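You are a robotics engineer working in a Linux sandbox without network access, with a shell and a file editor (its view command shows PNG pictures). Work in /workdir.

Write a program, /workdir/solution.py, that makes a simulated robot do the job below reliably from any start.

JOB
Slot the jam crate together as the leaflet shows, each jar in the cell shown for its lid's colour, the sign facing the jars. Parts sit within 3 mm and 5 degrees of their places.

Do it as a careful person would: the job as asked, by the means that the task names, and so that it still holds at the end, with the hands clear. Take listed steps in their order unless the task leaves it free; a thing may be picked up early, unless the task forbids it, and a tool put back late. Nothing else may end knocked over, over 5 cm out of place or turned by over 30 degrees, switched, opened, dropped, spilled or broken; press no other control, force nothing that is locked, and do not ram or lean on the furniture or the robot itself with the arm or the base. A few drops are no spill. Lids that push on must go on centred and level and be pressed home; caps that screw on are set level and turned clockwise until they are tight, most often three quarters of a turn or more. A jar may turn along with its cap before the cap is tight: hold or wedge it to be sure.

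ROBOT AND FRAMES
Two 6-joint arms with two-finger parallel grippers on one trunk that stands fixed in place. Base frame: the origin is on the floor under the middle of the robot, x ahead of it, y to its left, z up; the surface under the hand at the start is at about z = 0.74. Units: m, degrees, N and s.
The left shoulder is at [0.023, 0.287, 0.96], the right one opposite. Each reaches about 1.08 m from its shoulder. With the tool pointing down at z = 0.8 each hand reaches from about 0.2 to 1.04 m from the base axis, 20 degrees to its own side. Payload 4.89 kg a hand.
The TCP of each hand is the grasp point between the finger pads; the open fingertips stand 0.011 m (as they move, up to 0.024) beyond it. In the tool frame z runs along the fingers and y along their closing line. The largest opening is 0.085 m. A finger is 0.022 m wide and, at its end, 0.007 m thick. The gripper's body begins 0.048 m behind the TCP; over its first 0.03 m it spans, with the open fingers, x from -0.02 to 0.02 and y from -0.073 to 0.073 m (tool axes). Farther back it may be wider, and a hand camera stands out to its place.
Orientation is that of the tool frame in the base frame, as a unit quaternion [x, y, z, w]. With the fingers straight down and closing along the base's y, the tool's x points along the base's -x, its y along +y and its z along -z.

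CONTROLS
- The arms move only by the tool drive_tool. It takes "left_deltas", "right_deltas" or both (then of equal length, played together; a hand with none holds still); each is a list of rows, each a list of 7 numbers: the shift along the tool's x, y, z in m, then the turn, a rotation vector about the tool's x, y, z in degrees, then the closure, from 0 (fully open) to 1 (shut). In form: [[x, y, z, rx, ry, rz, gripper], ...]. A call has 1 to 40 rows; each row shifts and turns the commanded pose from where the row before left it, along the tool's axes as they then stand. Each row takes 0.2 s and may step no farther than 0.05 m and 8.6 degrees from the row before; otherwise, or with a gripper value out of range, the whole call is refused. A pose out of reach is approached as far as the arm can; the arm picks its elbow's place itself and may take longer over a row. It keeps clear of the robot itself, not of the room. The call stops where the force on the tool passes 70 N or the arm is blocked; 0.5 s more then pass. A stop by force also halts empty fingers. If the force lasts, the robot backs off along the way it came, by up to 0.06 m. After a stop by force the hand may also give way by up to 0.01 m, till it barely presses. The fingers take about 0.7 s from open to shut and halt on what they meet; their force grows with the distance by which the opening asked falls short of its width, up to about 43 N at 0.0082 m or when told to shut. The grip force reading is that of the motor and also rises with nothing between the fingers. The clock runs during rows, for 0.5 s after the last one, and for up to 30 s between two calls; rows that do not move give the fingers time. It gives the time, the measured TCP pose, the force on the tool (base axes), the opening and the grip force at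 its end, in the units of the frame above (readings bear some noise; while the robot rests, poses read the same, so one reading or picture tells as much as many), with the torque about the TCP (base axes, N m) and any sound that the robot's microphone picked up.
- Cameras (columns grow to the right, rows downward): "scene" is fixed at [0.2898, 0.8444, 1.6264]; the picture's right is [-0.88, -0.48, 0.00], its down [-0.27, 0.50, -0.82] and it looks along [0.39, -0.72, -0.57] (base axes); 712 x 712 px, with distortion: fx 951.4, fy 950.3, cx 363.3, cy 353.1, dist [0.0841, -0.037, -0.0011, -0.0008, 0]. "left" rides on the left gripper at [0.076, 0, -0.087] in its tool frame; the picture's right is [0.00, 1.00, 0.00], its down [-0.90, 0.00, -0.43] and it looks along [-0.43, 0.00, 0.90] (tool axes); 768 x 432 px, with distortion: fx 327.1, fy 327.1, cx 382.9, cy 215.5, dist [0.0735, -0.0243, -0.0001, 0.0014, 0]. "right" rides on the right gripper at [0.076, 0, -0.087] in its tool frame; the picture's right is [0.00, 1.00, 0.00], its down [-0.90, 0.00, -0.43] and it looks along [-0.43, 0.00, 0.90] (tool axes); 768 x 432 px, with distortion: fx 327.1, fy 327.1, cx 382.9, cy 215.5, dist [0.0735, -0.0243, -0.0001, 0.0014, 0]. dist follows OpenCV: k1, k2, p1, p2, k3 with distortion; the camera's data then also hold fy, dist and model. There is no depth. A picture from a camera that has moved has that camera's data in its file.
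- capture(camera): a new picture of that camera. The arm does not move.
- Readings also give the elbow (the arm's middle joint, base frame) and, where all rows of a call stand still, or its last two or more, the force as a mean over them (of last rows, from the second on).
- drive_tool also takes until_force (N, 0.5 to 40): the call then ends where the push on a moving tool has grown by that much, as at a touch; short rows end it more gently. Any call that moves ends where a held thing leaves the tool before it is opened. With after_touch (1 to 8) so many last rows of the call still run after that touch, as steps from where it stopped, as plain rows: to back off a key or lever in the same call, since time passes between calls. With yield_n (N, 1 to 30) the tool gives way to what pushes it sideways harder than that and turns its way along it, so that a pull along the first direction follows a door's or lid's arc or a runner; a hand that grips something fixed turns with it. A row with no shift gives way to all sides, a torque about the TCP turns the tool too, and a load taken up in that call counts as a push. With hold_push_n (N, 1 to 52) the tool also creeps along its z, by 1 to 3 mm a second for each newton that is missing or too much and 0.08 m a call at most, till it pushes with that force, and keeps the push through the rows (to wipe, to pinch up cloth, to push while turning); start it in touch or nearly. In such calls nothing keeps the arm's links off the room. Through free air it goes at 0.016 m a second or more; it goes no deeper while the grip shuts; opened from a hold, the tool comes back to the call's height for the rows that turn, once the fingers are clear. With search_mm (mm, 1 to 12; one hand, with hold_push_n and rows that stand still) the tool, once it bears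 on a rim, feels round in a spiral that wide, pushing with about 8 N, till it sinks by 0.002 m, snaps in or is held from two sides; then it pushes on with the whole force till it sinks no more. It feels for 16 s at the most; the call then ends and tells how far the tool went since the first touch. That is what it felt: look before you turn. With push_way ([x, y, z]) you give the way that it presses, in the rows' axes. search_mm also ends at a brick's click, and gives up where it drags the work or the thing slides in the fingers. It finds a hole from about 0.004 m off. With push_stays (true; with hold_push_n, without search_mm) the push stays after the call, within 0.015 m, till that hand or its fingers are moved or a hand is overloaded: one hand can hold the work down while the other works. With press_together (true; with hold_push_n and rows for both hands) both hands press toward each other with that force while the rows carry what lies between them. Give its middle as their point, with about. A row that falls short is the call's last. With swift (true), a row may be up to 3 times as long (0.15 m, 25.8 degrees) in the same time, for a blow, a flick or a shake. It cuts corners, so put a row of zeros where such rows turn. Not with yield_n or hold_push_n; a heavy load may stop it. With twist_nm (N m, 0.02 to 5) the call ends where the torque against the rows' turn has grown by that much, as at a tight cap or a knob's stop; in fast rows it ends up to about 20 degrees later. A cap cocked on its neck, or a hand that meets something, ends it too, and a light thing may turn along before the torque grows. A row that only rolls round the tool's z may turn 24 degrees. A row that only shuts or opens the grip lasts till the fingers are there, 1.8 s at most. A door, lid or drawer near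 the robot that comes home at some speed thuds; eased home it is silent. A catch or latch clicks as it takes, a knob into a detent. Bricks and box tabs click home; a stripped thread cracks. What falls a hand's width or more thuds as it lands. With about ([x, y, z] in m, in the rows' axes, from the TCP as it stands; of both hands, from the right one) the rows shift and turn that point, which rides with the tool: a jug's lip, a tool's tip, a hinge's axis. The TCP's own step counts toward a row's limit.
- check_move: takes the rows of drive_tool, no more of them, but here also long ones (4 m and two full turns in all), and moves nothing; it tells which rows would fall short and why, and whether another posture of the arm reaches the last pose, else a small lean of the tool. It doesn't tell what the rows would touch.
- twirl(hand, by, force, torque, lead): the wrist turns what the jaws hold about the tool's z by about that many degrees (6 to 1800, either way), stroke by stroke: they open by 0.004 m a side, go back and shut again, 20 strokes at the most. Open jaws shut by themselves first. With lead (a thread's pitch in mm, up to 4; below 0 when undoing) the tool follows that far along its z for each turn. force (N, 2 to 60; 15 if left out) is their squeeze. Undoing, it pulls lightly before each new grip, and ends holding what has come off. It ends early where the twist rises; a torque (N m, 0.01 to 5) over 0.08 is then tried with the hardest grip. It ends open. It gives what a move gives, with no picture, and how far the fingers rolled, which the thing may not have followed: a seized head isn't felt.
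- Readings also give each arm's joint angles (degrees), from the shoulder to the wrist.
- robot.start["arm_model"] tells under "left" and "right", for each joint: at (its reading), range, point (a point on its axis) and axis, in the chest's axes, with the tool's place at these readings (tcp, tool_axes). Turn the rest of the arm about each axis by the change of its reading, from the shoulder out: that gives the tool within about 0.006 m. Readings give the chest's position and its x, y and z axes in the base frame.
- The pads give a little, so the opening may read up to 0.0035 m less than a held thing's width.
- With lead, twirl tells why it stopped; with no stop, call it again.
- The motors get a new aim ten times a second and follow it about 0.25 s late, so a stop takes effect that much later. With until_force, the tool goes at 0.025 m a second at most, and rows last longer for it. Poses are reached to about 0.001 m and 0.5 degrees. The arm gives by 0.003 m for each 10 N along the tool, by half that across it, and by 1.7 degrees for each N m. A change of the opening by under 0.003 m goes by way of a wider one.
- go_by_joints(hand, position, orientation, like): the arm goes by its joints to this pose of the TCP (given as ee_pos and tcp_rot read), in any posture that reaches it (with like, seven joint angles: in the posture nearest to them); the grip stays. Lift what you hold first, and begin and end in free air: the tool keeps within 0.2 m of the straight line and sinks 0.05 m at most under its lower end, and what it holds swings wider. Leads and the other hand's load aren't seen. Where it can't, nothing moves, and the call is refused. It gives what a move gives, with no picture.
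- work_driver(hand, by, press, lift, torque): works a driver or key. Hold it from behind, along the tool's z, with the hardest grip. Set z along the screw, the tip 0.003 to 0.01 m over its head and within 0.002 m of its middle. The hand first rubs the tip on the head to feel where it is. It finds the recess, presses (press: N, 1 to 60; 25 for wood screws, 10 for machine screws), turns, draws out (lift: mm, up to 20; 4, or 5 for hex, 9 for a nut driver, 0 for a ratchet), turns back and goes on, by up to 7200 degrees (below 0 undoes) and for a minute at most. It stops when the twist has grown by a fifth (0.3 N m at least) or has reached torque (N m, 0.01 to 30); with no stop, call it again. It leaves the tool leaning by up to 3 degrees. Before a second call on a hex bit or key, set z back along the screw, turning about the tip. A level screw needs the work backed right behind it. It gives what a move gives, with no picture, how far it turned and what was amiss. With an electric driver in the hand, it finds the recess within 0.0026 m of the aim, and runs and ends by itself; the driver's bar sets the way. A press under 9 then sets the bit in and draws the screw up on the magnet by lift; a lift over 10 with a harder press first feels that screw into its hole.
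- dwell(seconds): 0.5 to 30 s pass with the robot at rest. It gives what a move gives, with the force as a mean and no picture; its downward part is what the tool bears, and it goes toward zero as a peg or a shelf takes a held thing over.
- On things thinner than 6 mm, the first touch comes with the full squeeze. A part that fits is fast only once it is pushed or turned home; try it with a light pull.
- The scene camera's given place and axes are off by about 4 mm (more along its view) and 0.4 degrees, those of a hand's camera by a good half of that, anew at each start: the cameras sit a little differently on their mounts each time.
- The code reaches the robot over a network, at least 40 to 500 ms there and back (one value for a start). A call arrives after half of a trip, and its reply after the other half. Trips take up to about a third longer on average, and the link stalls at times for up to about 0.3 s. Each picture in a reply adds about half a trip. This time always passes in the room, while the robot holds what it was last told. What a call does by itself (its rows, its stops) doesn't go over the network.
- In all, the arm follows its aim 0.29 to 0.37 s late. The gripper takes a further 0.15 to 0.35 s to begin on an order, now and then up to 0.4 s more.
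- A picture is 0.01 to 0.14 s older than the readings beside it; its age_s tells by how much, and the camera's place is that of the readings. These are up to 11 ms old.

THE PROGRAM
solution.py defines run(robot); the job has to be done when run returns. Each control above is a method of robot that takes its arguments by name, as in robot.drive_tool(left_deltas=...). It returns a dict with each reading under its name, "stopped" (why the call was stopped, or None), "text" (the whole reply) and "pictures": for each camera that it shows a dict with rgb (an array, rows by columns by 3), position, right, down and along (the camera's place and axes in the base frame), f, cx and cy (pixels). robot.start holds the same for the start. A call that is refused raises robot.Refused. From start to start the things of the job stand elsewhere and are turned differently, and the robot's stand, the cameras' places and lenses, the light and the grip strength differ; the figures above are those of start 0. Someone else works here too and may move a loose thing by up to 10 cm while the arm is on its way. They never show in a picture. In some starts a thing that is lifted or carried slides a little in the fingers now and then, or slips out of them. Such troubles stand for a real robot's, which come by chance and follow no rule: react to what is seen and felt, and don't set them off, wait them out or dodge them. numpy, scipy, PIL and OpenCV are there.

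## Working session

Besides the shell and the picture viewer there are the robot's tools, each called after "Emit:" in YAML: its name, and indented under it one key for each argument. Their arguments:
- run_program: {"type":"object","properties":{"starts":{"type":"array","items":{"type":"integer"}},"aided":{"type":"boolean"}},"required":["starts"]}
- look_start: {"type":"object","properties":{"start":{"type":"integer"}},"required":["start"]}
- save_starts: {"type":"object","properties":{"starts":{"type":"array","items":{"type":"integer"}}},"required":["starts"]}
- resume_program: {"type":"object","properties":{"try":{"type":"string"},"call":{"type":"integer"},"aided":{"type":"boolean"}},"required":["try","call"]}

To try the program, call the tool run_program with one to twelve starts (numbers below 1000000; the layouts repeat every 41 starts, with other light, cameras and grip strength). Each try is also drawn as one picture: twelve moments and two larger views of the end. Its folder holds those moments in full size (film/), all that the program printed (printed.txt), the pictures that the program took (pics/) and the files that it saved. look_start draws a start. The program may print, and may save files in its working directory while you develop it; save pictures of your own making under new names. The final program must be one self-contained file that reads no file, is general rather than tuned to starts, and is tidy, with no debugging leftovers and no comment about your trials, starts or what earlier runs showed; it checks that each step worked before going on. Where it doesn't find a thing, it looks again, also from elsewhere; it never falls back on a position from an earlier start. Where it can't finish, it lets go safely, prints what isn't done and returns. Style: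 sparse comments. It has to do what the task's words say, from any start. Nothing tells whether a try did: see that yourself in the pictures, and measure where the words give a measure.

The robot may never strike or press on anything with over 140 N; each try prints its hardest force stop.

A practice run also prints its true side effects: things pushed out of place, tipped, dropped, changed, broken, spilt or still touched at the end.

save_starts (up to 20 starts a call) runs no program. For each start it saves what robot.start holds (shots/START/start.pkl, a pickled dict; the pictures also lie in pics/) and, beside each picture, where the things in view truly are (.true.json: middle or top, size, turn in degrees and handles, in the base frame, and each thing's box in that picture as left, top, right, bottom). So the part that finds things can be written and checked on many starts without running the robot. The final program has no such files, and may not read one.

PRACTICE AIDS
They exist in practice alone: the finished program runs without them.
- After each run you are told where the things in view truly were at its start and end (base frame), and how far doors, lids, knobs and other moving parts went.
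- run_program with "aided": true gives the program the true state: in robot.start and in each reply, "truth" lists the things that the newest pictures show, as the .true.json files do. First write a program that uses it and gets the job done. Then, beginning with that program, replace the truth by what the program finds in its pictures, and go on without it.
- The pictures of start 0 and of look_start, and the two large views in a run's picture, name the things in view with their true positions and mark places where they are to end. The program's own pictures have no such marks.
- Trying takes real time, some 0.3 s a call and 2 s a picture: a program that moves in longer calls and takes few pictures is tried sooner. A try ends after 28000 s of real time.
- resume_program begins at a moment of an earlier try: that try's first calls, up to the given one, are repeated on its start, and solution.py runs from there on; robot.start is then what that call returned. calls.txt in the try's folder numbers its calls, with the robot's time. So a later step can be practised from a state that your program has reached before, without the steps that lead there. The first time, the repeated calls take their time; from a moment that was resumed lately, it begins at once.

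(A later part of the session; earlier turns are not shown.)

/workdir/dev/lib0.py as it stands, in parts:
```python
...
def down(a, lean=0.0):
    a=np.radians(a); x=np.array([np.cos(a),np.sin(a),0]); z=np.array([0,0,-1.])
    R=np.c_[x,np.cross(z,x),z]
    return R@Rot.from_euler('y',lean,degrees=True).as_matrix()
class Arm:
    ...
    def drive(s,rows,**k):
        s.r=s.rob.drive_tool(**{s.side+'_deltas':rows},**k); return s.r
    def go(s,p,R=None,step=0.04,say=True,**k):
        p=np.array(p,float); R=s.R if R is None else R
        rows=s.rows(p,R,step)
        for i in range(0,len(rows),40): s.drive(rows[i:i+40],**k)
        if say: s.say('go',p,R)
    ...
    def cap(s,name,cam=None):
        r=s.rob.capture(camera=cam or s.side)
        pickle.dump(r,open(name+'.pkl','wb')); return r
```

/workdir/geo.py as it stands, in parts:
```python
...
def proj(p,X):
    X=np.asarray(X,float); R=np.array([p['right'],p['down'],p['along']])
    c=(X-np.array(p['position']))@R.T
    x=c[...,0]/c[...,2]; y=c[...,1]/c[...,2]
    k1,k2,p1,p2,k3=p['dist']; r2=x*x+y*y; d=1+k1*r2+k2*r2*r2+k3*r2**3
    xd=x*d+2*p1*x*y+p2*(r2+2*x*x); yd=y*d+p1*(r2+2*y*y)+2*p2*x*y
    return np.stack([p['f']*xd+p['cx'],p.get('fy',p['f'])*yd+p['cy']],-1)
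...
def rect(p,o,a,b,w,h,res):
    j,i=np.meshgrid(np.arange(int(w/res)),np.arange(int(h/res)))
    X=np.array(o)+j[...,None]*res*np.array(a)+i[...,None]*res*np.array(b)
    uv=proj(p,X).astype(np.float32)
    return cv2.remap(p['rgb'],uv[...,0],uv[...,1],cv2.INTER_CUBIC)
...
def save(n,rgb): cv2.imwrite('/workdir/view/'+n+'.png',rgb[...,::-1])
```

```bash
cd /workdir; ls runs/004_start7 runs/004_start7/*/ | head -80; cut -c1-210 runs/004_start7/printed.txt | head -64; head -8 runs/004_start7/calls.txt | cut -c1-250
```

```text
runs/004_start7:
b0h.pkl
b0l.pkl
b1h.pkl
b1l.pkl
b2h.pkl
b2l.pkl
calls.txt
film
film.png
h0.pkl
h1.pkl
pics
printed.txt
r0.pkl
r1.pkl
r2.pkl
r3.pkl
r4.pkl
r5.pkl
scene0.pkl
side0.pkl
solution.py

runs/004_start7/film/:
00_0s.png
01_7s.png
02_13s.png
03_22s.png
04_30s.png
05_36s.png
06_42s.png
07_49s.png
08_55s.png
09_55s.png
10_61s.png
11_63s.png

runs/004_start7/pics/:
000_left.json
000_left.png
000_right.json
000_right.png
000_scene.json
000_scene.png
004_left.json
004_left.png
008_left.json
008_left.png
012_left.json
012_left.png
015_left.json
015_left.png
019_left.json
019_left.png
022_left.json
022_left.png
026_left.json
026_left.png
028_left.json
028_left.png
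032_left.json
032_left.png
035_left.json
035_left.png
038_left.json
038_left.png
041_left.json
041_left.png
047_right.json
047_right.png
048_scene.json
048_scene.png
052_left.json
052_left.png
056_left.json
056_left.png
/workdir/runs/004_start7 ['.link', 'solution.py', 'printed.txt', 'pics'] True
right go t 1.7 [ 0.4995 -0.3989  0.9984] ('err', [-0.5, 1.1, -1.6], [0.23, -0.23, 0.0]) F [-0.4, 0.2, 0.4] M [0.0, 0.02, 0.0] w 0.0852 0.1 None []
t: 1.7
left_ee_pos: [0.6408, 0.204, 0.9984]
left_tcp_rot: [0.001, 1.0, 0.0, 0.0]
left_contact_force: [-0.2, 0.9, 0.7]
left_moment: [-0.04, 0.01, -0.02]
left_grip_width: 0.0852
left_grip_force: 0.2
left_joint angles: [7.9, 18.2, 0.0, 90.1, 108.3, 90.0, 7.8]
left_elbow: [0.1907, 0.3945, 1.3652]
right_ee_pos: [0.4995, -0.3989, 0.9984]
right_tcp_rot: [0.0, 1.0, 0.002, 0.002]
right_contact_force: [-0.4, 0.2, 0.4]
right_moment: [0.0, 0.02, 0.0]
right_grip_width: 0.0852
right_grip_force: 0.1
right_joint angles: [-15.1, -6.3, 0.0, 117.6, 111.4, 89.8, -15.1]
right_elbow: [0.019, -0.4041, 1.3836]
right joints allow a turn about the tool's z of: [190.0, -160.0]
chest position: [-0.0001, 0.0002, 0.9601]
chest axes: [[1.0, -0.0001, 0.0], [0.0001, 1.0, -0.0001], [0.0, 0.0001, 1.0]]
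left go t 3.1 [0.7    0.1507 0.9978] ('err', [0.0, 0.7, -2.2], [0.11, 0.11, -0.11]) F [-0.4, -0.2, -0.2] M [-0.02, -0.01, 0.01] w 0.0852 0.1 None []
left go t 4.8 [0.7837 0.0504 0.9532] ('err', [-1.3, -1.6, 1.2], [0.11, 0.11, -0.11]) F [0.1, 0.8, 0.0] M [0.0, -0.04, 0.01] w 0.0852 0.0 None []
taken
left go t 6.7 [0.817  0.0507 0.8533] ('err', [2.0, -1.3, 1.3], [-0.23, -0.11, 0.34]) F [-0.4, -0.4, -0.7] M [0.04, 0.02, 0.02] w 0.0852 0.2 None []
left go t 7.8 [0.815  0.053  0.8521] ('err', [0.0, 1.0, 0.1], [0.0, 0.11, -0.23]) F [0.4, -0.8, 0.1] M [0.01, 0.0, 0.0] w 0.0852 0.2 None []
left go t 9.5 [0.7851 0.0519 0.9525] ('err', [0.1, -0.1, 0.5], [-0.11, -0.23, 0.34]) F [-0.3, 0.1, -1.1] M [-0.01, 0.03, 0.01] w 0.0852 0.1 None []
left go t 12.6 [0.8092 0.0829 0.9529] ('err', [-0.6, 1.4, 0.9], [-0.15, -0.18, -0.34]) F [1.1, 0.0, -0.5] M [0.01, -0.01, -0.03] w 0.0852 0.0 None []
left go t 14.3 [0.8155 0.0519 0.8518] ('err', [0.5, -0.1, -0.2], [0.24, 0.1, -0.1]) F [0.1, -0.5, 0.9] M [0.01, -0.03, -0.01] w 0.0852 0.0 None []
left go t 15.3 [0.8149 0.053  0.8516] ('err', [-0.1, 1.0, -0.4], [-0.15, -0.18, 0.39]) F [0.3, 0.1, -0.7] M [0.02, 0.0, 0.0] w 0.0852 0.1 None []
left go t 17.1 [0.8116 0.082  0.9516] ('err', [1.8, 0.5, -0.4], [0.16, 0.01, -0.1]) F [0.8, 0.3, -0.1] M [-0.01, 0.0, 0.0] w 0.0852 0.1 None []
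left go t 22.1 [0.809  0.0216 0.9513] ('err', [-0.8, -0.9, -0.7], [-0.13, 0.34, -0.14]) F [0.2, 0.4, 0.1] M [-0.02, -0.02, 0.0] w 0.0852 0.1 None []
left go t 23.9 [0.8117 0.0505 0.8525] ('err', [-3.3, -1.5, 0.5], [0.07, -0.09, -0.14]) F [0.1, -0.5, 0.0] M [0.0, -0.04, -0.04] w 0.0852 0.1 None []
left go t 24.9 [0.8151 0.0527 0.8513] ('err', [0.1, 0.7, -0.7], [0.16, -0.01, 0.02]) F [0.4, 0.4, 0.9] M [0.03, 0.01, 0.0] w 0.0852 0.0 None []
left go t 26.9 [0.8104 0.0221 0.9548] ('err', [0.6, -0.4, 2.8], [-0.16, 0.01, 0.02]) F [0.2, 0.4, 0.3] M [-0.06, 0.03, -0.02] w 0.0852 0.0 None []
left go t 29.9 [0.7629 0.353  0.9587] ('err', [2.9, 3.0, -1.3], [-0.23, 0.11, -0.11]) F [0.4, -0.2, 0.2] M [-0.01, -0.06, 0.02] w 0.0852 0.1 None []
left go t 33.5 [0.7587 0.3487 0.9592] ('err', [-1.3, -1.3, -0.8], [0.24, -0.08, 0.32]) F [-0.1, -0.1, -0.3] M [-0.01, -0.01, -0.01] w 0.0852 0.0 None []
left go t 36.1 [0.6748 0.3502 0.8495] ('err', [0.8, 0.2, -0.5], [0.24, -0.08, 0.0]) F [-0.1, 0.2, 0.4] M [-0.03, 0.03, 0.01] w 0.0257 0.0 None []
left go t 37.1 [0.6738 0.35   0.8495] ('err', [-0.2, 0.0, -0.5], [-0.49, 0.16, 0.0]) F [-0.2, 0.1, -0.2] M [0.0, 0.0, 0.04] w 0.0257 0.0 None []
left go t 38.9 [0.6756 0.3494 0.7918] ('err', [1.6, -0.6, 1.8], [0.16, -0.0, -0.08]) F [0.8, -0.3, -0.1] M [0.0, 0.01, 0.01] w 0.0257 0.0 None []
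left go t 39.9 [0.6733 0.35   0.7891] ('err', [-0.7, 0.0, -0.9], [0.16, -0.0, 0.0]) F [0.4, -0.2, 0.3] M [0.01, -0.02, -0.02] w 0.0257 0.0 None []
left grip t 41.6 [0.6734 0.35   0.7891]  F [0.2, -0.6, 0.3] M [0.0, 0.0, 0.0] w 0.0059 28.9 None []
left go t 43.8 [0.6725 0.351  0.8307] ('err', [-1.5, 1.0, 0.7], [-0.08, 0.24, 0.0]) F [-0.7, -1.5, -1.1] M [-0.02, -0.04, 0.01] w 0.0059 28.8 None []
left go t 45.2 [0.6735 0.3522 0.9504] ('err', [-0.5, 2.2, 0.4], [-0.16, 0.0, 0.0]) F [-0.3, -0.4, -0.9] M [-0.04, 0.01, -0.05] w 0.0059 28.9 None []
left go t 49.1 [0.7016 0.0984 0.9473] ('err', [1.6, -1.6, -2.7], [0.23, -0.34, 0.23]) F [0.2, 0.6, -0.2] M [-0.02, 0.03, 0.01] w 0.0059 29.1 None []
right go t 52.5 [ 0.7003 -0.3016  0.9494] ('err', [0.3, -1.6, -0.6], [-0.16, 0.32, 0.08]) F [1.2, 0.1, -0.4] M [-0.01, -0.01, -0.03] w 0.0852 0.0 None []
right go t 54.7 [ 0.7013 -0.0489  0.9221] ('err', [1.3, 1.1, 2.1], [-0.38, 0.03, 0.11]) F [-0.4, -0.5, 0.5] M [-0.03, -0.03, -0.02] w 0.0852 0.0 None []
t: 54.7
left_ee_pos: [0.7014, 0.0983, 0.9474]
left_tcp_rot: [-0.002, 1.0, 0.002, 0.003]
left_contact_force: [-0.2, 0.0, -0.1]
left_moment: [-0.05, -0.03, -0.01]
left_grip_width: 0.0059
left_grip_force: 28.5
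left_joint angles: [16.0, 33.2, 0.0, 75.6, 109.2, 90.3, 16.1]
left_elbow: [0.283, 0.3504, 1.3186]
right_ee_pos: [0.7013, -0.0489, 0.9221]
right_tcp_rot: [0.629, -0.628, -0.325, -0.324]
right_contact_force: [-0.4, -0.5, 0.5]
right_moment: [-0.03, -0.03, -0.02]
right_grip_width: 0.0852
right_grip_force: 0.0
right_joint angles: [3.5, 36.0, 0.0, 93.7, 134.5, 35.6, -84.1]
1 1.7 s drive_tool
2 3.1 s drive_tool
3 4.8 s drive_tool
4 5.0 s capture
5 6.7 s drive_tool
6 7.8 s drive_tool
7 8.0 s capture
8 9.5 s drive_tool
```

View /workdir/runs/004_start7/film.png

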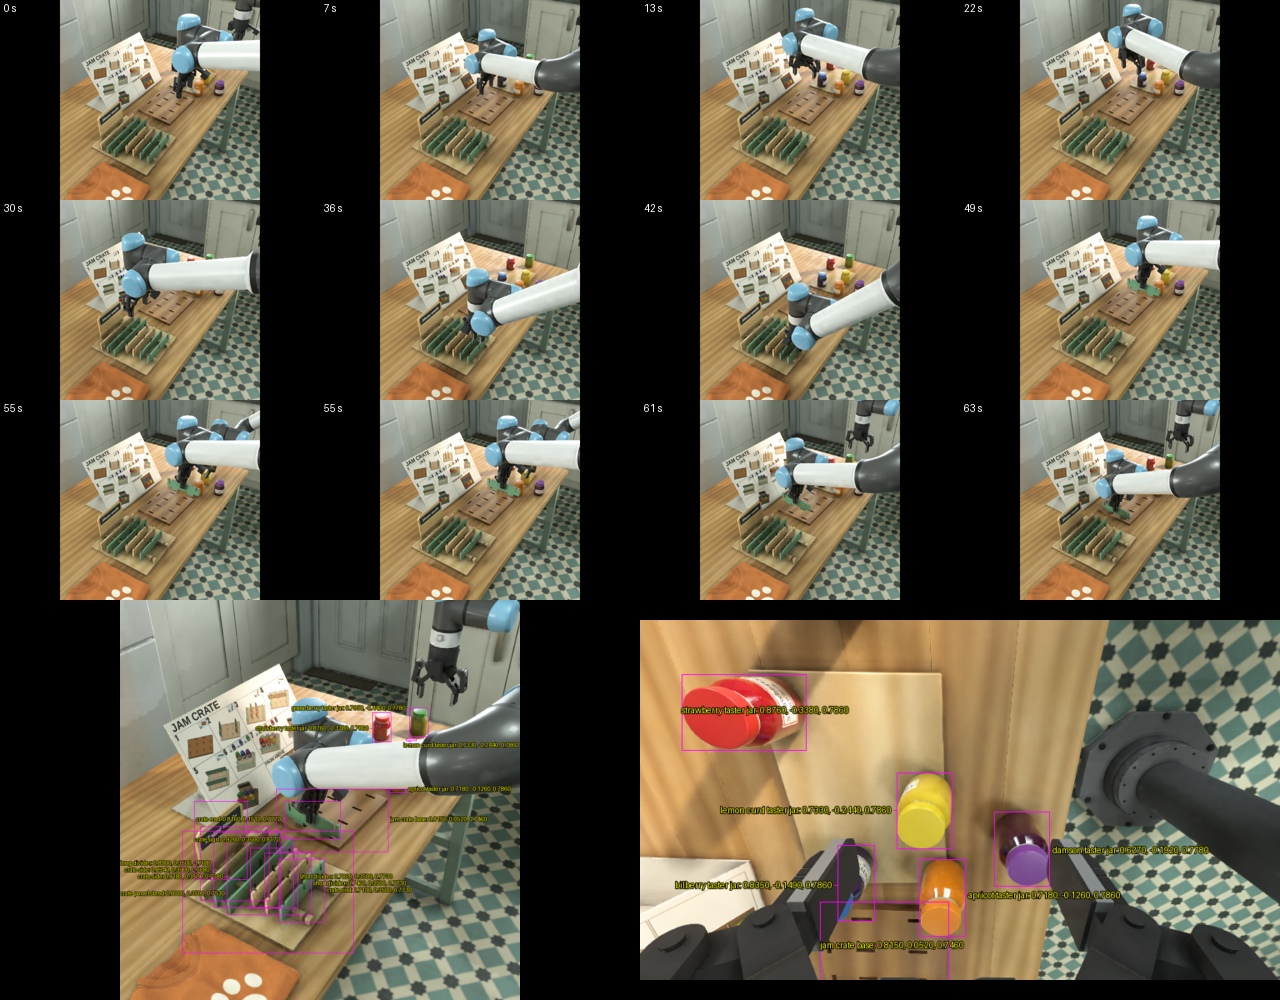

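```bash
cd /workdir; cat >> geo.py <<'E'
def load(run,n):
    r=pickle.load(open(f'/workdir/runs/{run}/{n}.pkl','rb')); return r,list(r['pictures'].values())[0]
def sheet(ims,cols,name='a'):
    ims=list(ims)
    while len(ims)%cols: ims.append(ims[0]*0)
    save(name,np.vstack([np.hstack(ims[j:j+cols]) for j in range(0,len(ims),cols)]))
E
python3 - <<'E'
from geo import *
sheet([load('004_start7',n)[1]['rgb'] for n in ('b0h','b0l','r1','r3','r5','side0','h0','h1')],2)
r,p=load('004_start7','b0h'); print(r.keys())
E
```

```text
dict_keys(['stopped', 'text', 'taken', 'truth', 'pictures'])
```

View /workdir/view/a.png

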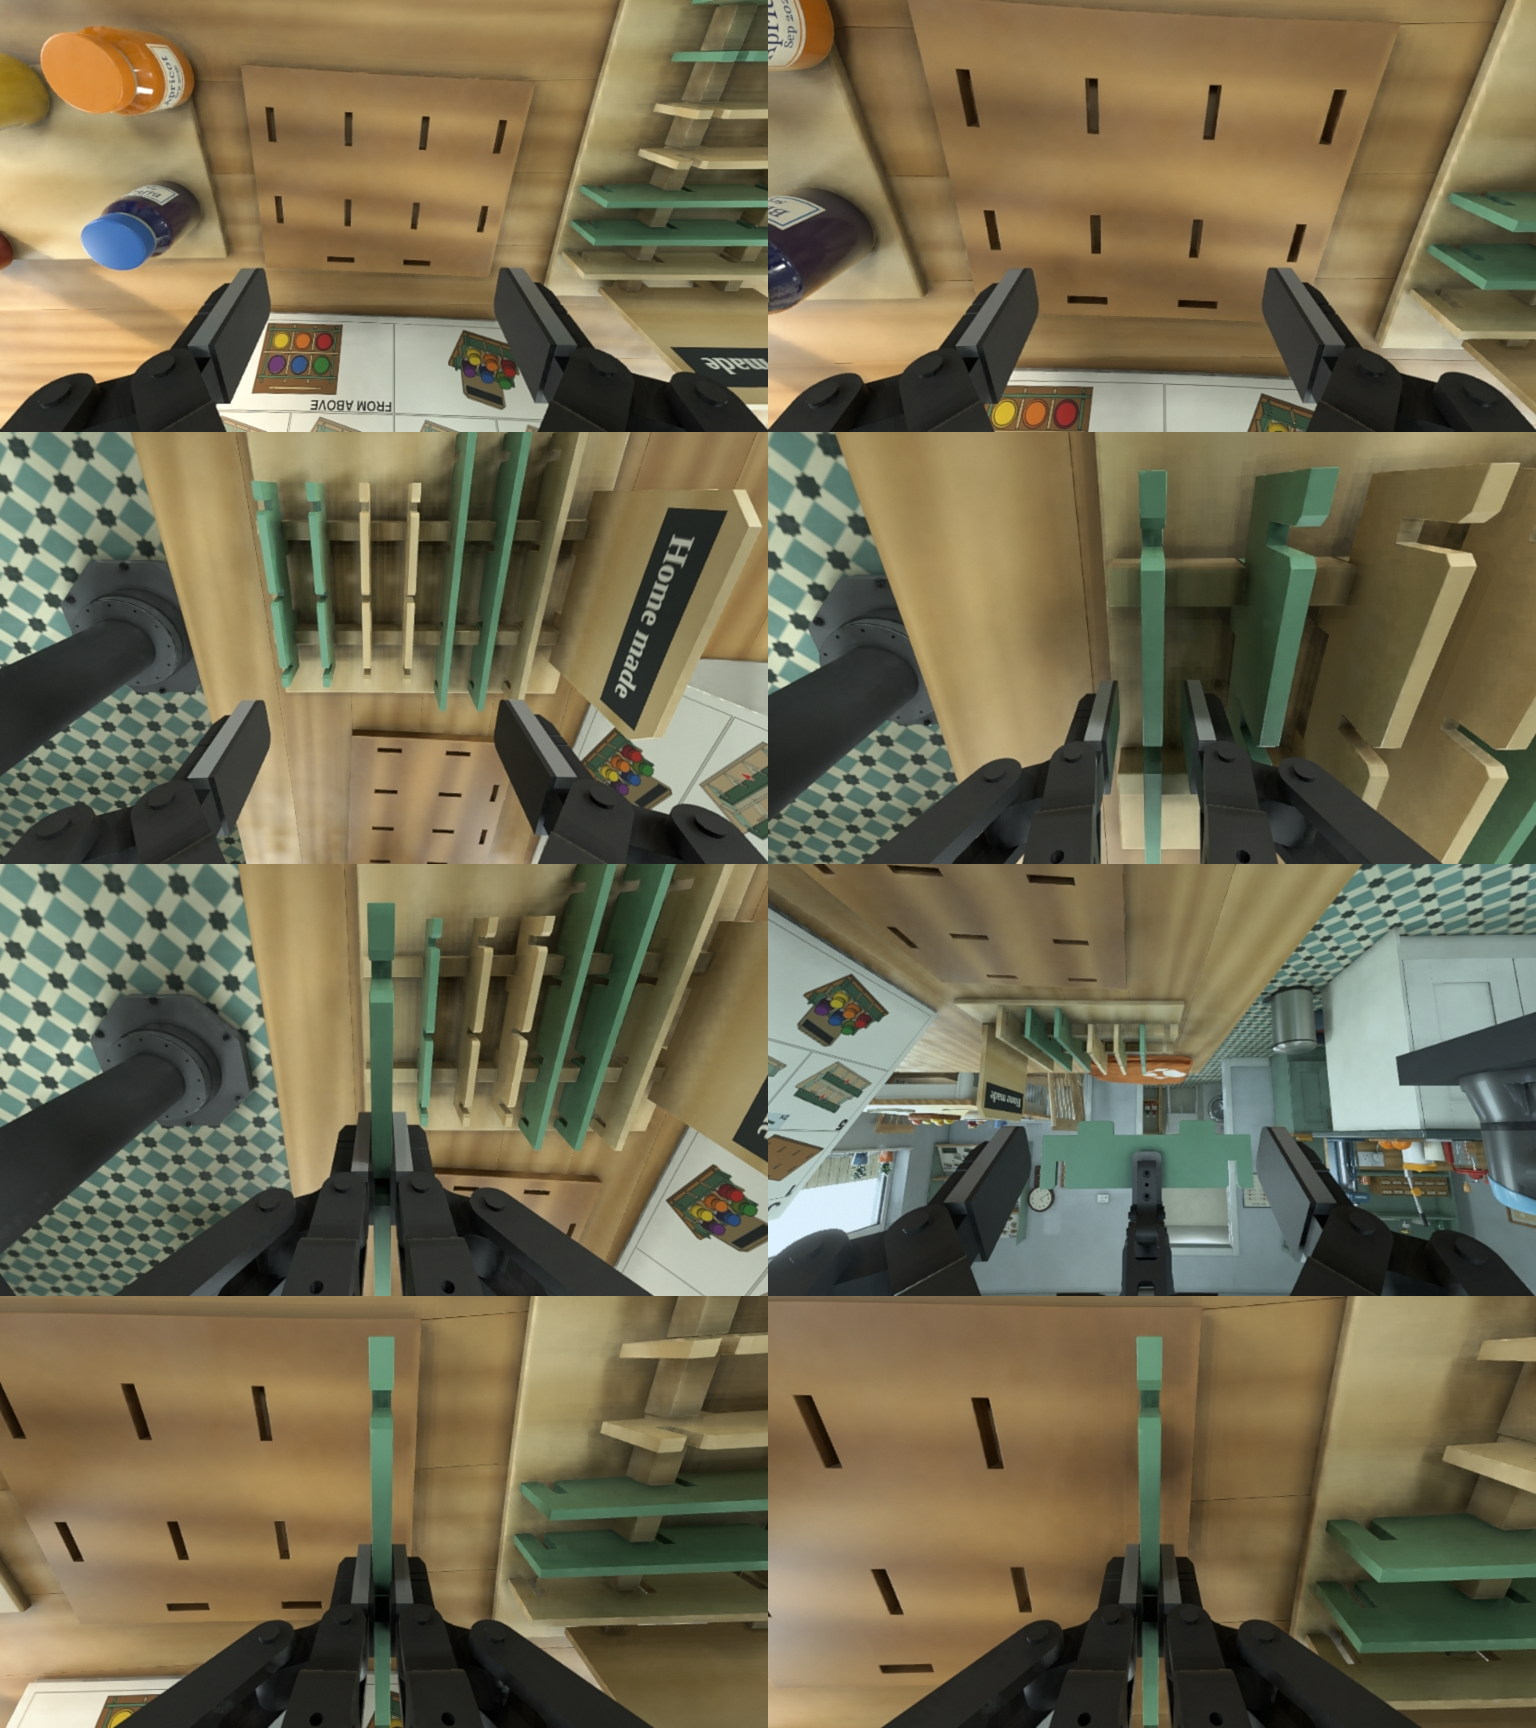

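```bash
cd /workdir; cat > m1.py <<'E'
from geo import *
from scipy import ndimage as ni
np.set_printoptions(precision=2,suppress=True,linewidth=150)
a=np.radians(-93); u=np.array([np.cos(a),np.sin(a),0]); v=np.array([-np.sin(a),np.cos(a),0])
c=np.array([.815,.052,.752]); res=.00025
ims=[]
for n in ('b0h','b0l','b1h','b1l','b2h','b2l','h0','h1'):
    p=load('004_start7',n)[1]
    im=rect(p,c-.13*u+.11*v,u,-v,.26,.22,res); ims.append(im)
    g=im.astype(float).mean(2); bg=cv2.medianBlur(g.astype(np.uint8),121).astype(float)
    m=g<bg*0.62
    lab,k=ni.label(m); out=[]
    for i,s in enumerate(ni.find_objects(lab)):
        A=(lab[s]==i+1).sum()*res*res*1e6
        if 120<A<230:
            yy,xx=np.nonzero(lab==i+1)
            out.append((round(xx.mean()*res*1e3-130,1),round(110-yy.mean()*res*1e3,1),round(xx.std()*12**.5*res*1e3,1),round(yy.std()*12**.5*res*1e3,1)))
    print(n,[tuple(map(float,o)) for o in out])
p=load('004_start7','side0')[1]
im=rect(p,[.7014-.1,.0953,.9474+.03],[1,0,0],[0,0,-1],.2,.09,.0001)
for k in range(0,2000,100): im[:8,k]=(255,0,0)
for k in range(0,900,100): im[k,:8]=(255,0,0)
save('a',cv2.resize(np.vstack([im,np.hstack([ims[1][:,20:1020],ims[3][:,20:1020]])]),None,fx=.7,fy=.7,interpolation=cv2.INTER_AREA))
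E
python3 m1.py
```

```text
b0h [(-38.4, 82.7, 27.7, 6.2), (40.7, 82.5, 27.9, 6.0), (-32.1, 28.9, 5.7, 28.2), (-97.6, 29.1, 6.1, 27.6), (33.4, 28.9, 5.3, 28.8), (99.2, 28.8, 5.9, 28.2), (-97.8, -50.1, 6.1, 28.4), (-32.4, -50.4, 6.0, 28.4), (33.2, -50.8, 5.8, 28.5), (99.0, -50.7, 6.2, 28.5)]
b0l [(-121.6, 71.0, 18.8, 21.5), (-39.1, 82.1, 28.1, 6.3), (40.2, 82.0, 28.4, 6.4), (81.1, 65.3, 11.6, 14.6), (-89.2, 56.4, 12.4, 13.3), (-97.5, 28.9, 6.1, 28.0), (-32.3, 28.7, 6.1, 28.2), (33.0, 28.6, 6.2, 28.3), (98.3, 28.5, 6.2, 28.3), (-97.7, -49.9, 6.1, 28.5), (-32.6, -50.1, 6.3, 28.5), (32.7, -50.5, 6.2, 28.5), (97.9, -50.6, 6.4, 28.6)]
b1h [(-39.0, 80.7, 28.3, 6.3), (40.3, 80.5, 28.0, 6.3), (-97.6, 27.4, 6.0, 28.5), (-32.1, 27.1, 6.0, 28.2), (33.4, 26.9, 6.0, 28.4), (98.7, 26.7, 6.1, 28.1), (-97.8, -52.1, 5.9, 28.6), (-32.3, -52.1, 6.1, 28.5), (33.2, -52.2, 6.2, 28.5), (98.6, -52.4, 6.3, 28.3)]
b1l [(-39.0, 80.8, 28.3, 6.4), (40.2, 80.5, 28.3, 6.3), (-97.5, 27.8, 6.2, 28.3), (-32.3, 27.5, 6.3, 28.4), (33.0, 27.2, 6.3, 28.4), (98.2, 27.1, 6.3, 28.2), (-32.4, -51.6, 6.2, 28.6), (32.8, -51.6, 6.3, 28.4), (98.0, -48.1, 6.3, 20.5), (77.3, -69.8, 13.9, 10.8)]
b2h [(-40.8, 83.2, 28.0, 6.2), (38.8, 83.0, 28.4, 6.4), (-99.6, 29.5, 6.0, 27.7), (-34.0, 29.6, 6.1, 28.0), (31.6, 29.2, 6.0, 28.4), (97.1, 28.9, 5.8, 28.3), (-99.7, -49.3, 5.9, 27.8), (-34.1, -49.8, 6.0, 28.3), (31.3, -50.0, 6.2, 28.5), (96.8, -50.6, 6.1, 28.6)]
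b2l [(-40.1, 82.6, 28.0, 6.4), (39.0, 82.3, 28.2, 6.5), (-98.7, 29.4, 6.0, 28.0), (-33.4, 29.2, 6.0, 28.0), (31.8, 28.8, 6.2, 28.5), (-98.7, -49.7, 5.8, 28.3), (-33.6, -49.8, 6.1, 28.6), (31.5, -50.2, 6.3, 28.4), (-72.4, -75.1, 14.9, 11.4), (-90.1, -104.1, 21.6, 13.3)]
h0 [(-39.9, 82.2, 27.9, 6.4), (39.5, 82.0, 28.3, 6.3), (-33.1, 28.9, 6.2, 28.1), (97.5, 28.6, 6.5, 28.4), (32.1, 28.5, 6.4, 28.1), (-33.5, -50.2, 6.3, 28.4), (31.7, -50.3, 6.4, 28.5)]
h1 [(38.8, 81.5, 28.2, 6.3), (-33.5, 28.4, 6.2, 28.1), (31.6, 28.2, 6.5, 28.2), (-33.8, -50.3, 6.5, 28.6), (31.2, -50.4, 6.6, 28.3)]
```

View /workdir/view/a.png

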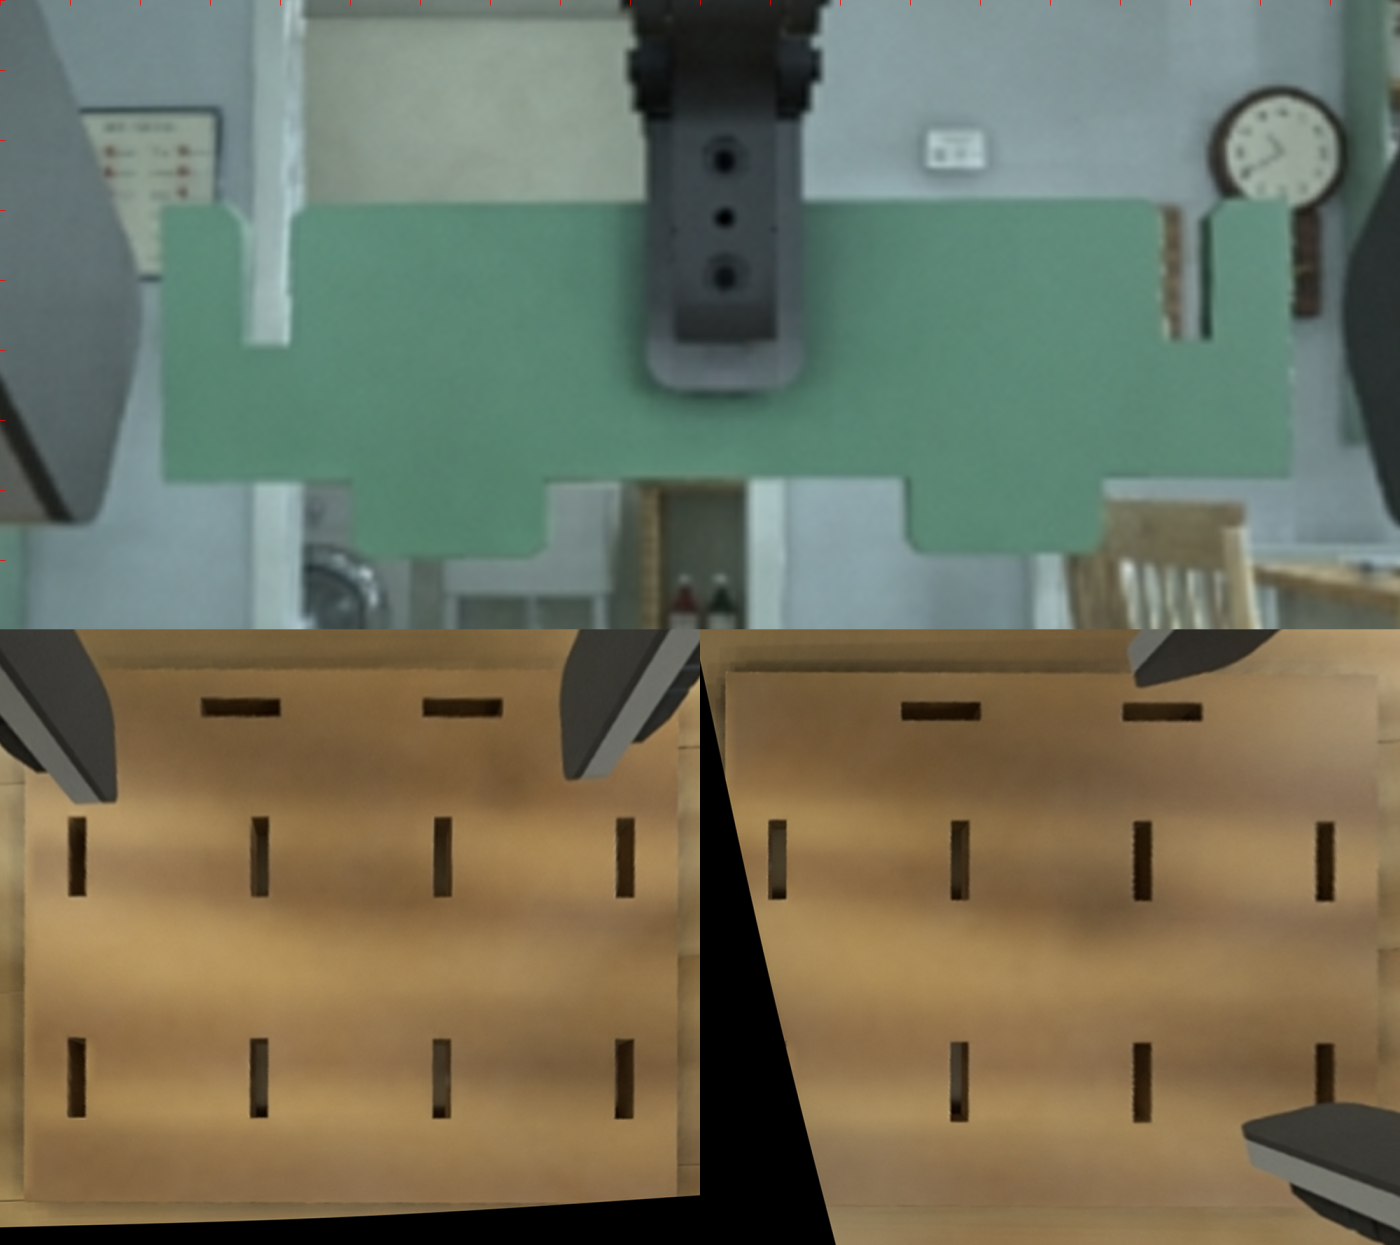

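```bash
cd /workdir; cat > m2.py <<'E'
from geo import *
from scipy import ndimage as ni
from scipy.optimize import least_squares
from scipy.spatial.transform import Rotation as Rot
np.set_printoptions(precision=2,suppress=True,linewidth=150)
def slots(w=.0066,l=.0286,sv=.0935,pitch=.066,half=.04):
    S=[(u*pitch,v*half,w,l) for u in(-1.5,-.5,.5,1.5) for v in(-1,1)]+[(u*half,sv,l,w) for u in (-1,1)]
    P=[];N=[];I=[]
    for k,(u,v,a,b) in enumerate(S):
        for s in(-1,1):
            for t in (np.linspace(-.4,.4,7) if b>a else (-.15,.15)): P.append((u+s*a/2,v+t*b,0));N.append((s,0,0));I.append(k)
            for t in (np.linspace(-.4,.4,7) if a>b else (-.15,.15)): P.append((u+t*a,v+s*b/2,0));N.append((0,s,0));I.append(k)
    return np.array(P),np.array(N,float),np.array(I)
def cam(p,m):
    R=np.array([p['right'],p['down'],p['along']]).T
    u,_,vt=np.linalg.svd(R);R=u@vt
    q=dict(p); q['position']=p['position']+R@m[:3]*1e-3; R2=R@Rot.from_rotvec(np.radians(m[3:6])).as_matrix()
    q['right'],q['down'],q['along']=R2.T
    if len(m)>6: q['f']=p['f']*(1+m[6]/100); q['fy']=p['fy']*(1+m[6]/100)
    return q
def W(b,P):
    R=Rot.from_euler('z',b[3],degrees=True).as_matrix(); return P@R.T+b[:3]*1e-3
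def meas(p,b,rng,lin=False):
    P,N,I=slots(); a=proj(p,W(b,P)); T=np.cross(N,[0,0,1]); t=proj(p,W(b,P+T*1e-3))-a; n0=proj(p,W(b,P+N*1e-3))-a
    t/=np.linalg.norm(t,axis=1)[:,None]; n=t[:,::-1]*[1,-1]; n*=np.sign((n*n0).sum(1))[:,None]
    g=p['rgb'].astype(np.float32).mean(2)
    if lin: g=(g/255)**2.2*400
    g=cv2.GaussianBlur(g,(0,0),.6)
    s=np.arange(-rng,rng+.01,.25); uv=a[:,None]+s[None,:,None]*n[:,None]
    pr=ni.map_coordinates(g,[uv[...,1],uv[...,0]],order=3,mode='nearest'); d=np.gradient(pr,.25,axis=1)
    k=d[:,1:-1].argmax(1)+1; i=np.arange(len(k)); y0,y1,y2=d[i,k-1],d[i,k],d[i,k+1]
    o=s[k]+.25*.5*(y0-y2)/(y0-2*y1+y2-1e-9)
    ok=(y1>12)&(y1>=y0)&(y1>=y2)&(a[:,0]>3)&(a[:,0]<764)&(a[:,1]>3)&(a[:,1]<428)
    return ok,a+o[:,None]*n,n
if __name__=='__main__':
  names=('b0h','b0l','b1h','b1l','b2h','b2l','h0','h1')
  ps=[load('004_start7',n)[1] for n in names]
  for lin in (0,1):
   for nf in (6,7):
    x=np.r_[815-10.7,52.5,752,-93.2,6.6,28.6,93.5,np.zeros(nf)]
    for it,rng in enumerate((3,2,1.5,1.5)):
        M=[meas(cam(p,x[7:]),x[:4],rng,lin) for p in ps]
        def res(x,split=False):
            P=slots(x[4]/1e3,x[5]/1e3,x[6]/1e3)[0]
            r=[((proj(cam(p,x[7:]),W(x[:4],P))-e)*n).sum(1)[ok] for p,(ok,e,n) in zip(ps,M)]
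            return r if split else np.r_[np.concatenate(r),x[7:10]/3*.2,x[10:13]/.3*.2]
        x=least_squares(res,x,loss='cauchy',f_scale=.3).x
    print(lin,x,[round(float(np.median(abs(r))),2) for r in res(x,True)])
  P=slots(x[4]/1e3,x[5]/1e3,x[6]/1e3)[0]
  for nm,p,(ok,e,n) in zip(names,ps,M):
    s=least_squares(lambda b:((proj(cam(p,x[7:]),W(b,P))-e)*n).sum(1)[ok],x[:4],loss='cauchy',f_scale=.3); print(nm,s.x-x[:4],np.median(abs(s.fun)).round(2),ok.sum(),p['age_s'])
E
python3 m2.py
```

```text
0 [803.5   53.16 735.38 -93.16   6.55  28.77  93.98   0.35  -7.5   12.38   0.03   0.14   0.02] [0.13, 0.18, 0.13, 0.1, 0.16, 0.16, 0.14, 0.12]
0 [803.5   53.16 736.28 -93.16   6.55  28.77  93.99   0.35  -7.1   11.66   0.03   0.14   0.02  -0.05] [0.13, 0.17, 0.12, 0.1, 0.17, 0.16, 0.14, 0.13]
1 [803.49  53.15 732.97 -93.16   6.85  29.1   93.97   0.39  -8.51  14.58   0.04   0.12   0.02] [0.14, 0.19, 0.12, 0.11, 0.13, 0.15, 0.14, 0.19]
1 [803.49  53.15 733.58 -93.16   6.86  29.1   93.97   0.39  -8.24  14.1    0.04   0.12   0.02  -0.04] [0.14, 0.19, 0.12, 0.11, 0.13, 0.15, 0.14, 0.18]
b0h [-0.25 -0.07  0.38 -0.02] 0.11 180 0.036
b0l [-0.07  0.12 -0.02  0.02] 0.12 180 0.05
b1h [-0.11 -0.11 -0.26  0.03] 0.09 180 0.025
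b1l [ 0.05 -0.04 -0.04 -0.01] 0.09 157 0.039
b2h [-0.02 -0.03  0.3   0.03] 0.12 180 0.031
b2l [ 0.05 -0.09  0.05  0.02] 0.1 153 0.035
h0 [ 0.14 -0.11 -0.24 -0.02] 0.12 137 0.042
h1 [ 0.13 -0.14 -0.08 -0.01] 0.13 91 0.024
```

```bash
cd /workdir; tail -2 runs/004_start7/calls.txt; cat > dev/e2.py <<'E'
def run(robot):
    L=Arm(robot,'left'); L.g=1.0
    a=-93.16+270; R=down(a); T=np.array([0.80896,0.1520,0.800])
    def st(w):
        e=R.T@(L.p-T)*1e3; r=L.r
        print(w,'e',e.round(1),'rot',np.degrees(Rot.from_matrix(R.T@L.R).as_rotvec()).round(2),'F',(R.T@r['left_contact_force']).round(1),'M',(R.T@r['left_moment']).round(2),r['stopped'],[k for k in r if not k.startswith(('left_','right_','chest')) and k not in('t','text','stopped','truth','pictures')])
    for i in range(5): L.go(T,R,say=False); st('go')
    for i in range(3): L.drive([[0,0,0,0,0,0,1]]); st('zero')
    for i in range(6): L.drive([[0,0.0003,0,0,0,0,1]]); st('+y.3')
    for i in range(6): L.drive([[0,-0.0003,0,0,0,0,1]]); st('-y.3')
    for i in range(4): L.drive([[0.0003,0,0,0,0,0,1]]); st('+x.3')
    for i in range(4): L.drive([[-0.0003,0,0,0,0,0,1]]); st('-x.3')
    for i in range(4): L.drive([[0,0,0.001,0,0,0,1]]); st('+z1')
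    for i in range(3): L.go(T-[0,0,.004],R,say=False); st('go')
    L.drive([[0,0,0.001,0,0,0,1]]*16,until_force=3); st('touch'); print(L.r['text'])
    L.cap('a')
    L.drive([[0,0,0,0,0,0,1]]*3); st('zero')
    L.drive([[0,0,0,0,0,0,1]]*4,hold_push_n=8,search_mm=3); st('search'); print(L.r['text'])
    L.cap('b')
    L.drive([[0,0,0,0,0,0,1]]*6,hold_push_n=20); st('push'); print(L.r['text'])
    L.cap('c')
E
cat dev/lib0.py dev/e2.py > solution.py
```

```text
46 62.9 s drive_tool
47 63.1 s capture
```

Emit:
resume_program:
  try: "004_start7"
  call: 47
  aided: true

```text
start 7: the program ran to its end; ended at 124 s after 42 calls; force stops 0; side effects: jam cross0 is still touched; picture: runs/005_start7/film.png
truly, at the start (base frame, m): jam crate base middle [0.815, 0.052, 0.746], turned -93.0 degrees; crate end middle [0.674, 0.35, 0.773], turned -90.0 degrees; short divider middle [0.746, 0.35, 0.773], turned -90.0 degrees; short divider middle [0.782, 0.35, 0.773], turned -90.0 degrees; crate end middle [0.71, 0.35, 0.773], turned -90.0 degrees; crate side middle [0.818, 0.35, 0.768], turned -90.0 degrees; long divider middle [0.89, 0.35, 0.768], turned -90.0 degrees; crate side middle [0.854, 0.35, 0.768], turned -90.0 degrees; crate sign middle [0.926, 0.35, 0.817], turned -90.0 degrees; strawberry taster jar middle [0.876, -0.338, 0.786], turned -61.0 degrees; apricot taster jar middle [0.718, -0.126, 0.786], turned 166.0 degrees; lemon curd taster jar middle [0.733, -0.244, 0.786], turned 70.0 degrees; bilberry taster jar middle [0.835, -0.149, 0.786], turned -82.0 degrees; damson taster jar middle [0.627, -0.192, 0.778], turned -154.0 degrees; crate panel stand middle [0.8, 0.35, 0.753], turned -90.0 degrees; taster jar board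 middle [0.805, -0.24, 0.744], turned -90.0 degrees
truly, at the end (base frame, m): jam crate base middle [0.817, 0.054, 0.746], turned -94.0 degrees; crate end middle [0.813, 0.153, 0.766], turned -4.0 degrees; short divider middle [0.746, 0.35, 0.773], turned -90.0 degrees; short divider middle [0.782, 0.35, 0.773], turned -90.0 degrees; crate end middle [0.71, 0.35, 0.773], turned -90.0 degrees; crate side middle [0.818, 0.35, 0.768], turned -90.0 degrees; long divider middle [0.89, 0.35, 0.768], turned -90.0 degrees; crate side middle [0.854, 0.35, 0.768], turned -90.0 degrees; crate sign middle [0.926, 0.35, 0.817], turned -90.0 degrees; strawberry taster jar middle [0.876, -0.338, 0.786], turned -61.0 degrees; apricot taster jar middle [0.718, -0.126, 0.786], turned 166.0 degrees; lemon curd taster jar middle [0.733, -0.244, 0.786], turned 70.0 degrees; gooseberry taster jar middle [0.795, -0.44, 0.778], turned 61.0 degrees; bilberry taster jar middle [0.835, -0.149, 0.786], turned -82.0 degrees; damson taster jar middle [0.627, -0.192, 0.778], turned -154.0 degrees; crate panel stand middle [0.8, 0.35, 0.753], turned -90.0 degrees
t axes: [[1.0, 0.0, 0.0], [0.0, 1.0, 0.0], [0.0, 0.0, 1.0]]
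stopped in row 10 (left hand): the force on the tool changed by as much as was asked; the commanded pose now lies on the row's line, as far along as the tool got
zero e [-0.5 -0.2 10.6] rot [-0.11  0.    0.05] F [-0.5 -0.7 -1.2] M [-0.02  0.02  0.  ] None ["left joints allow a turn about the tool's z of"]
search e [-3.6  1.7 11.7] rot [-0.23  0.12  0.74] F [ 3.1  4.4 -7.6] M [-0.16  0.15  0.07] None ["left joints allow a turn about the tool's z of", 'the left tool went since the first touch']
t: 120.8
left_ee_pos: [0.8126, 0.1535, 0.7883]
left_tcp_rot: [0.034, 0.999, 0.002, -0.001]
left_contact_force: [-2.9, 4.6, 7.6]
left_mean force: [-0.52, 0.41, 7.68]
left_moment: [0.17, 0.14, -0.07]
left_grip_width: 0.006
left_grip_force: 29.4
left_joint angles: [9.9, 53.4, 0.0, 64.4, 117.6, 90.2, 6.0]
left_elbow: [0.3962, 0.3527, 1.2108]
right_ee_pos: [0.7002, -0.3007, 0.947]
right_tcp_rot: [-0.706, 0.708, 0.002, 0.003]
right_contact_force: [-0.6, 0.2, -1.2]
right_mean force: [0.01, -0.02, -0.02]
right_moment: [0.02, 0.03, -0.02]
right_grip_width: 0.0852
right_grip_force: 0.0
right_joint angles: [-1.5, 24.7, 0.0, 88.9, 113.7, 89.6, -91.3]
right_elbow: [0.238, -0.4177, 1.3442]
left joints allow a turn about the tool's z of: [180.0, -160.0]
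the left tool went since the first touch: [0.0031, 0.0017, -0.0008]
chest position: [-0.0003, 0.0001, 0.9601]
chest axes: [[1.0, 0.0, 0.0003], [0.0, 1.0, -0.0001], [-0.0003, 0.0001, 1.0]]
push e [-3.6  1.6 11.7] rot [-0.34  0.01  0.39] F [  5.7   6.5 -19.8] M [-0.19  0.26  0.13] None ["left joints allow a turn about the tool's z of"]
t: 123.2
left_ee_pos: [0.8126, 0.1534, 0.7883]
left_tcp_rot: [0.031, 1.0, 0.003, 0.0]
left_contact_force: [-5.3, 6.8, 19.8]
left_mean force: [-5.23, 6.01, 18.06]
left_moment: [0.2, 0.25, -0.13]
left_grip_width: 0.006
left_grip_force: 29.1
left_joint angles: [9.9, 53.5, 0.0, 64.3, 117.7, 90.3, 6.3]
left_elbow: [0.3962, 0.3527, 1.2108]
right_ee_pos: [0.6999, -0.3007, 0.9473]
right_tcp_rot: [-0.706, 0.708, 0.002, 0.003]
right_contact_force: [0.1, 0.2, -0.7]
right_mean force: [-0.25, -0.01, 0.09]
right_moment: [0.0, -0.01, -0.03]
right_grip_width: 0.0852
right_grip_force: 0.0
right_joint angles: [-1.5, 24.7, 0.0, 88.9, 113.7, 89.6, -91.3]
right_elbow: [0.238, -0.4177, 1.3442]
left joints allow a turn about the tool's z of: [180.0, -160.0]
chest position: [-0.0008, -0.0002, 0.96]
chest axes: [[1.0, 0.0, 0.0006], [0.0, 1.0, 0.0], [-0.0006, 0.0, 1.0]]
```

```bash
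cd /workdir; grep -E "^(go|zero|\+|-|touch|search|push)" runs/005_start7/printed.txt | cut -c1-130 | sed 's/None.*//'; grep -n -i -E "sound|click|hear" runs/005_start7/printed.txt
```

```text
go e [ 0.1 -0.8  1.2] rot [-0.23  0.01  0.05] F [ 0.1 -0.  -0.4] M [-0.01  0.01  0.  ] 
go e [-0.9  0.1  0.4] rot [-0.11  0.    0.05] F [-0.1  0.4 -0.4] M [ 0.01 -0.01  0.02] 
go e [-0.3 -0.6  0.5] rot [ 0.46  0.1  -0.52] F [-0.2  0.2 -0.8] M [ 0.04  0.01 -0.01] 
go e [ 0.   1.2 -0.5] rot [-0.11  0.    0.05] F [0.8 0.2 0. ] M [0.   0.   0.04] 
go e [ 0.4  0.4 -0.4] rot [-0.11  0.    0.05] F [-1.3  0.1 -0.7] M [-0.01  0.02 -0.01] 
zero e [ 0.4  0.5 -0.2] rot [-0.11  0.    0.05] F [1.  0.2 0.2] M [ 0.02 -0.   -0.03] 
zero e [ 0.4  0.5 -0.3] rot [-0.11  0.    0.05] F [-0.2 -0.3  1.1] M [-0.01  0.03  0.03] 
zero e [ 0.4  0.5 -0.3] rot [-0.11  0.    0.05] F [-0.1 -0.3  0.3] M [-0.01 -0.02 -0.02] 
+y.3 e [ 0.4  0.5 -0.3] rot [-0.11  0.    0.05] F [0.8 1.1 0.9] M [-0.01 -0.01  0.01] 
+y.3 e [ 0.4  0.5 -0.3] rot [-0.11  0.    0.05] F [-0.1 -0.9 -0.4] M [ 0.01 -0.    0.02] 
+y.3 e [ 0.4  0.5 -0.3] rot [-0.11  0.    0.05] F [-0.2 -0.4  0.2] M [ 0.04 -0.   -0.01] 
+y.3 e [ 0.4  0.5 -0.3] rot [-0.11  0.    0.05] F [ 0.2 -0.1  0.7] M [ 0.01 -0.    0.04] 
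+y.3 e [ 1.2  1.2 -1.5] rot [-0.11  0.    0.05] F [ 0.6 -0.1  0.1] M [-0.02  0.    0.03] 
+y.3 e [ 1.2  1.1 -1.4] rot [-0.11  0.    0.05] F [-0.  -0.2  0.5] M [0.   0.02 0.01] 
-y.3 e [ 1.2  1.1 -1.4] rot [-0.11  0.    0.05] F [-0.2 -0.5  0.4] M [-0.   -0.03  0.04] 
-y.3 e [ 0.7  0.4 -1.1] rot [-0.11  0.    0.05] F [ 0.7 -0.9 -0.6] M [-0.02  0.02 -0.03] 
-y.3 e [ 0.6  0.4 -1.2] rot [-0.11  0.    0.05] F [-0.2 -0.1  0.5] M [-0.02 -0.01  0.03] 
-y.3 e [ 0.3 -0.4 -1.1] rot [-0.11  0.    0.05] F [-0.5 -1.2 -0.4] M [ 0.02 -0.01 -0.01] 
-y.3 e [ 0.3 -0.4 -1. ] rot [-0.11  0.    0.05] F [-0.3  1.3  0.6] M [0.01 0.02 0.01] 
-y.3 e [ 0.3 -0.4 -1. ] rot [-0.11  0.    0.05] F [-0.3 -0.5  0. ] M [-0.   -0.03  0.02] 
+x.3 e [ 0.3 -0.5  0.4] rot [-0.11  0.    0.05] F [ 1.2 -0.3  0.4] M [ 0.01 -0.01  0.01] 
+x.3 e [ 0.3 -0.5  0.3] rot [-0.11  0.    0.05] F [ 0.2 -0.4  0. ] M [ 0.05 -0.01  0.  ] 
+x.3 e [ 0.9 -1.   0.1] rot [-0.11  0.    0.05] F [0.6 0.8 0. ] M [-0.01  0.01  0.  ] 
+x.3 e [ 1.  -1.   0.2] rot [-0.11  0.    0.05] F [-0.8  0.  -0.4] M [ 0.    0.01 -0.01] 
-x.3 e [ 1.4  0.1 -0.6] rot [-0.11  0.    0.05] F [-0.1  0.4  0.4] M [-0.01  0.05  0.02] 
-x.3 e [ 0.9 -1.1  0.3] rot [-0.11  0.    0.05] F [0.2 0.1 0.5] M [-0.02  0.01 -0.01] 
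-x.3 e [ 0.9 -1.   0.2] rot [-0.11  0.    0.05] F [-0.2 -1.  -0.1] M [ 0.01  0.01 -0.01] 
-x.3 e [ 0.9 -1.   0.2] rot [-0.11  0.    0.05] F [0.2 0.6 0.3] M [-0.01 -0.01 -0.01] 
+z1 e [ 0.9 -1.   0.2] rot [-0.11  0.    0.05] F [0.1 0.2 0.7] M [0.01 0.02 0.  ] 
+z1 e [ 0.8 -0.9  1.3] rot [-0.11  0.    0.05] F [ 0.   0.1 -0.3] M [-0.02 -0.03  0.06] 
+z1 e [ 0.1 -0.5  2.6] rot [-0.11  0.    0.05] F [0.1 0.6 1. ] M [0.03 0.01 0.  ] 
+z1 e [ 0.1 -0.6  3.6] rot [-0.11  0.    0.05] F [ 0.1  0.4 -0.2] M [-0.   -0.02  0.01] 
go e [ 0.5 -0.1  3.6] rot [-0.   -0.11  0.05] F [-1.1 -1.4  0.9] M [ 0.04 -0.02 -0.04] 
go e [0.1 0.2 3.8] rot [0.   0.11 0.05] F [ 0.6 -2.8  0.2] M [0.04 0.02 0.01] 
go e [-0.4 -0.1  3.9] rot [-0.23  0.12  0.05] F [1.  0.4 1.5] M [0.   0.03 0.03] 
touch e [-0.5 -0.2 10.6] rot [-0.11  0.    0.05] F [ 0.5  0.4 -0.6] M [-0.01  0.01  0.02] stopped in row 10 (left hand): the force
zero e [-0.5 -0.2 10.6] rot [-0.11  0.    0.05] F [-0.5 -0.7 -1.2] M [-0.02  0.02  0.  ] 
search e [-3.6  1.7 11.7] rot [-0.23  0.12  0.74] F [ 3.1  4.4 -7.6] M [-0.16  0.15  0.07] 
push e [-3.6  1.6 11.7] rot [-0.34  0.01  0.39] F [  5.7   6.5 -19.8] M [-0.19  0.26  0.13] 
```

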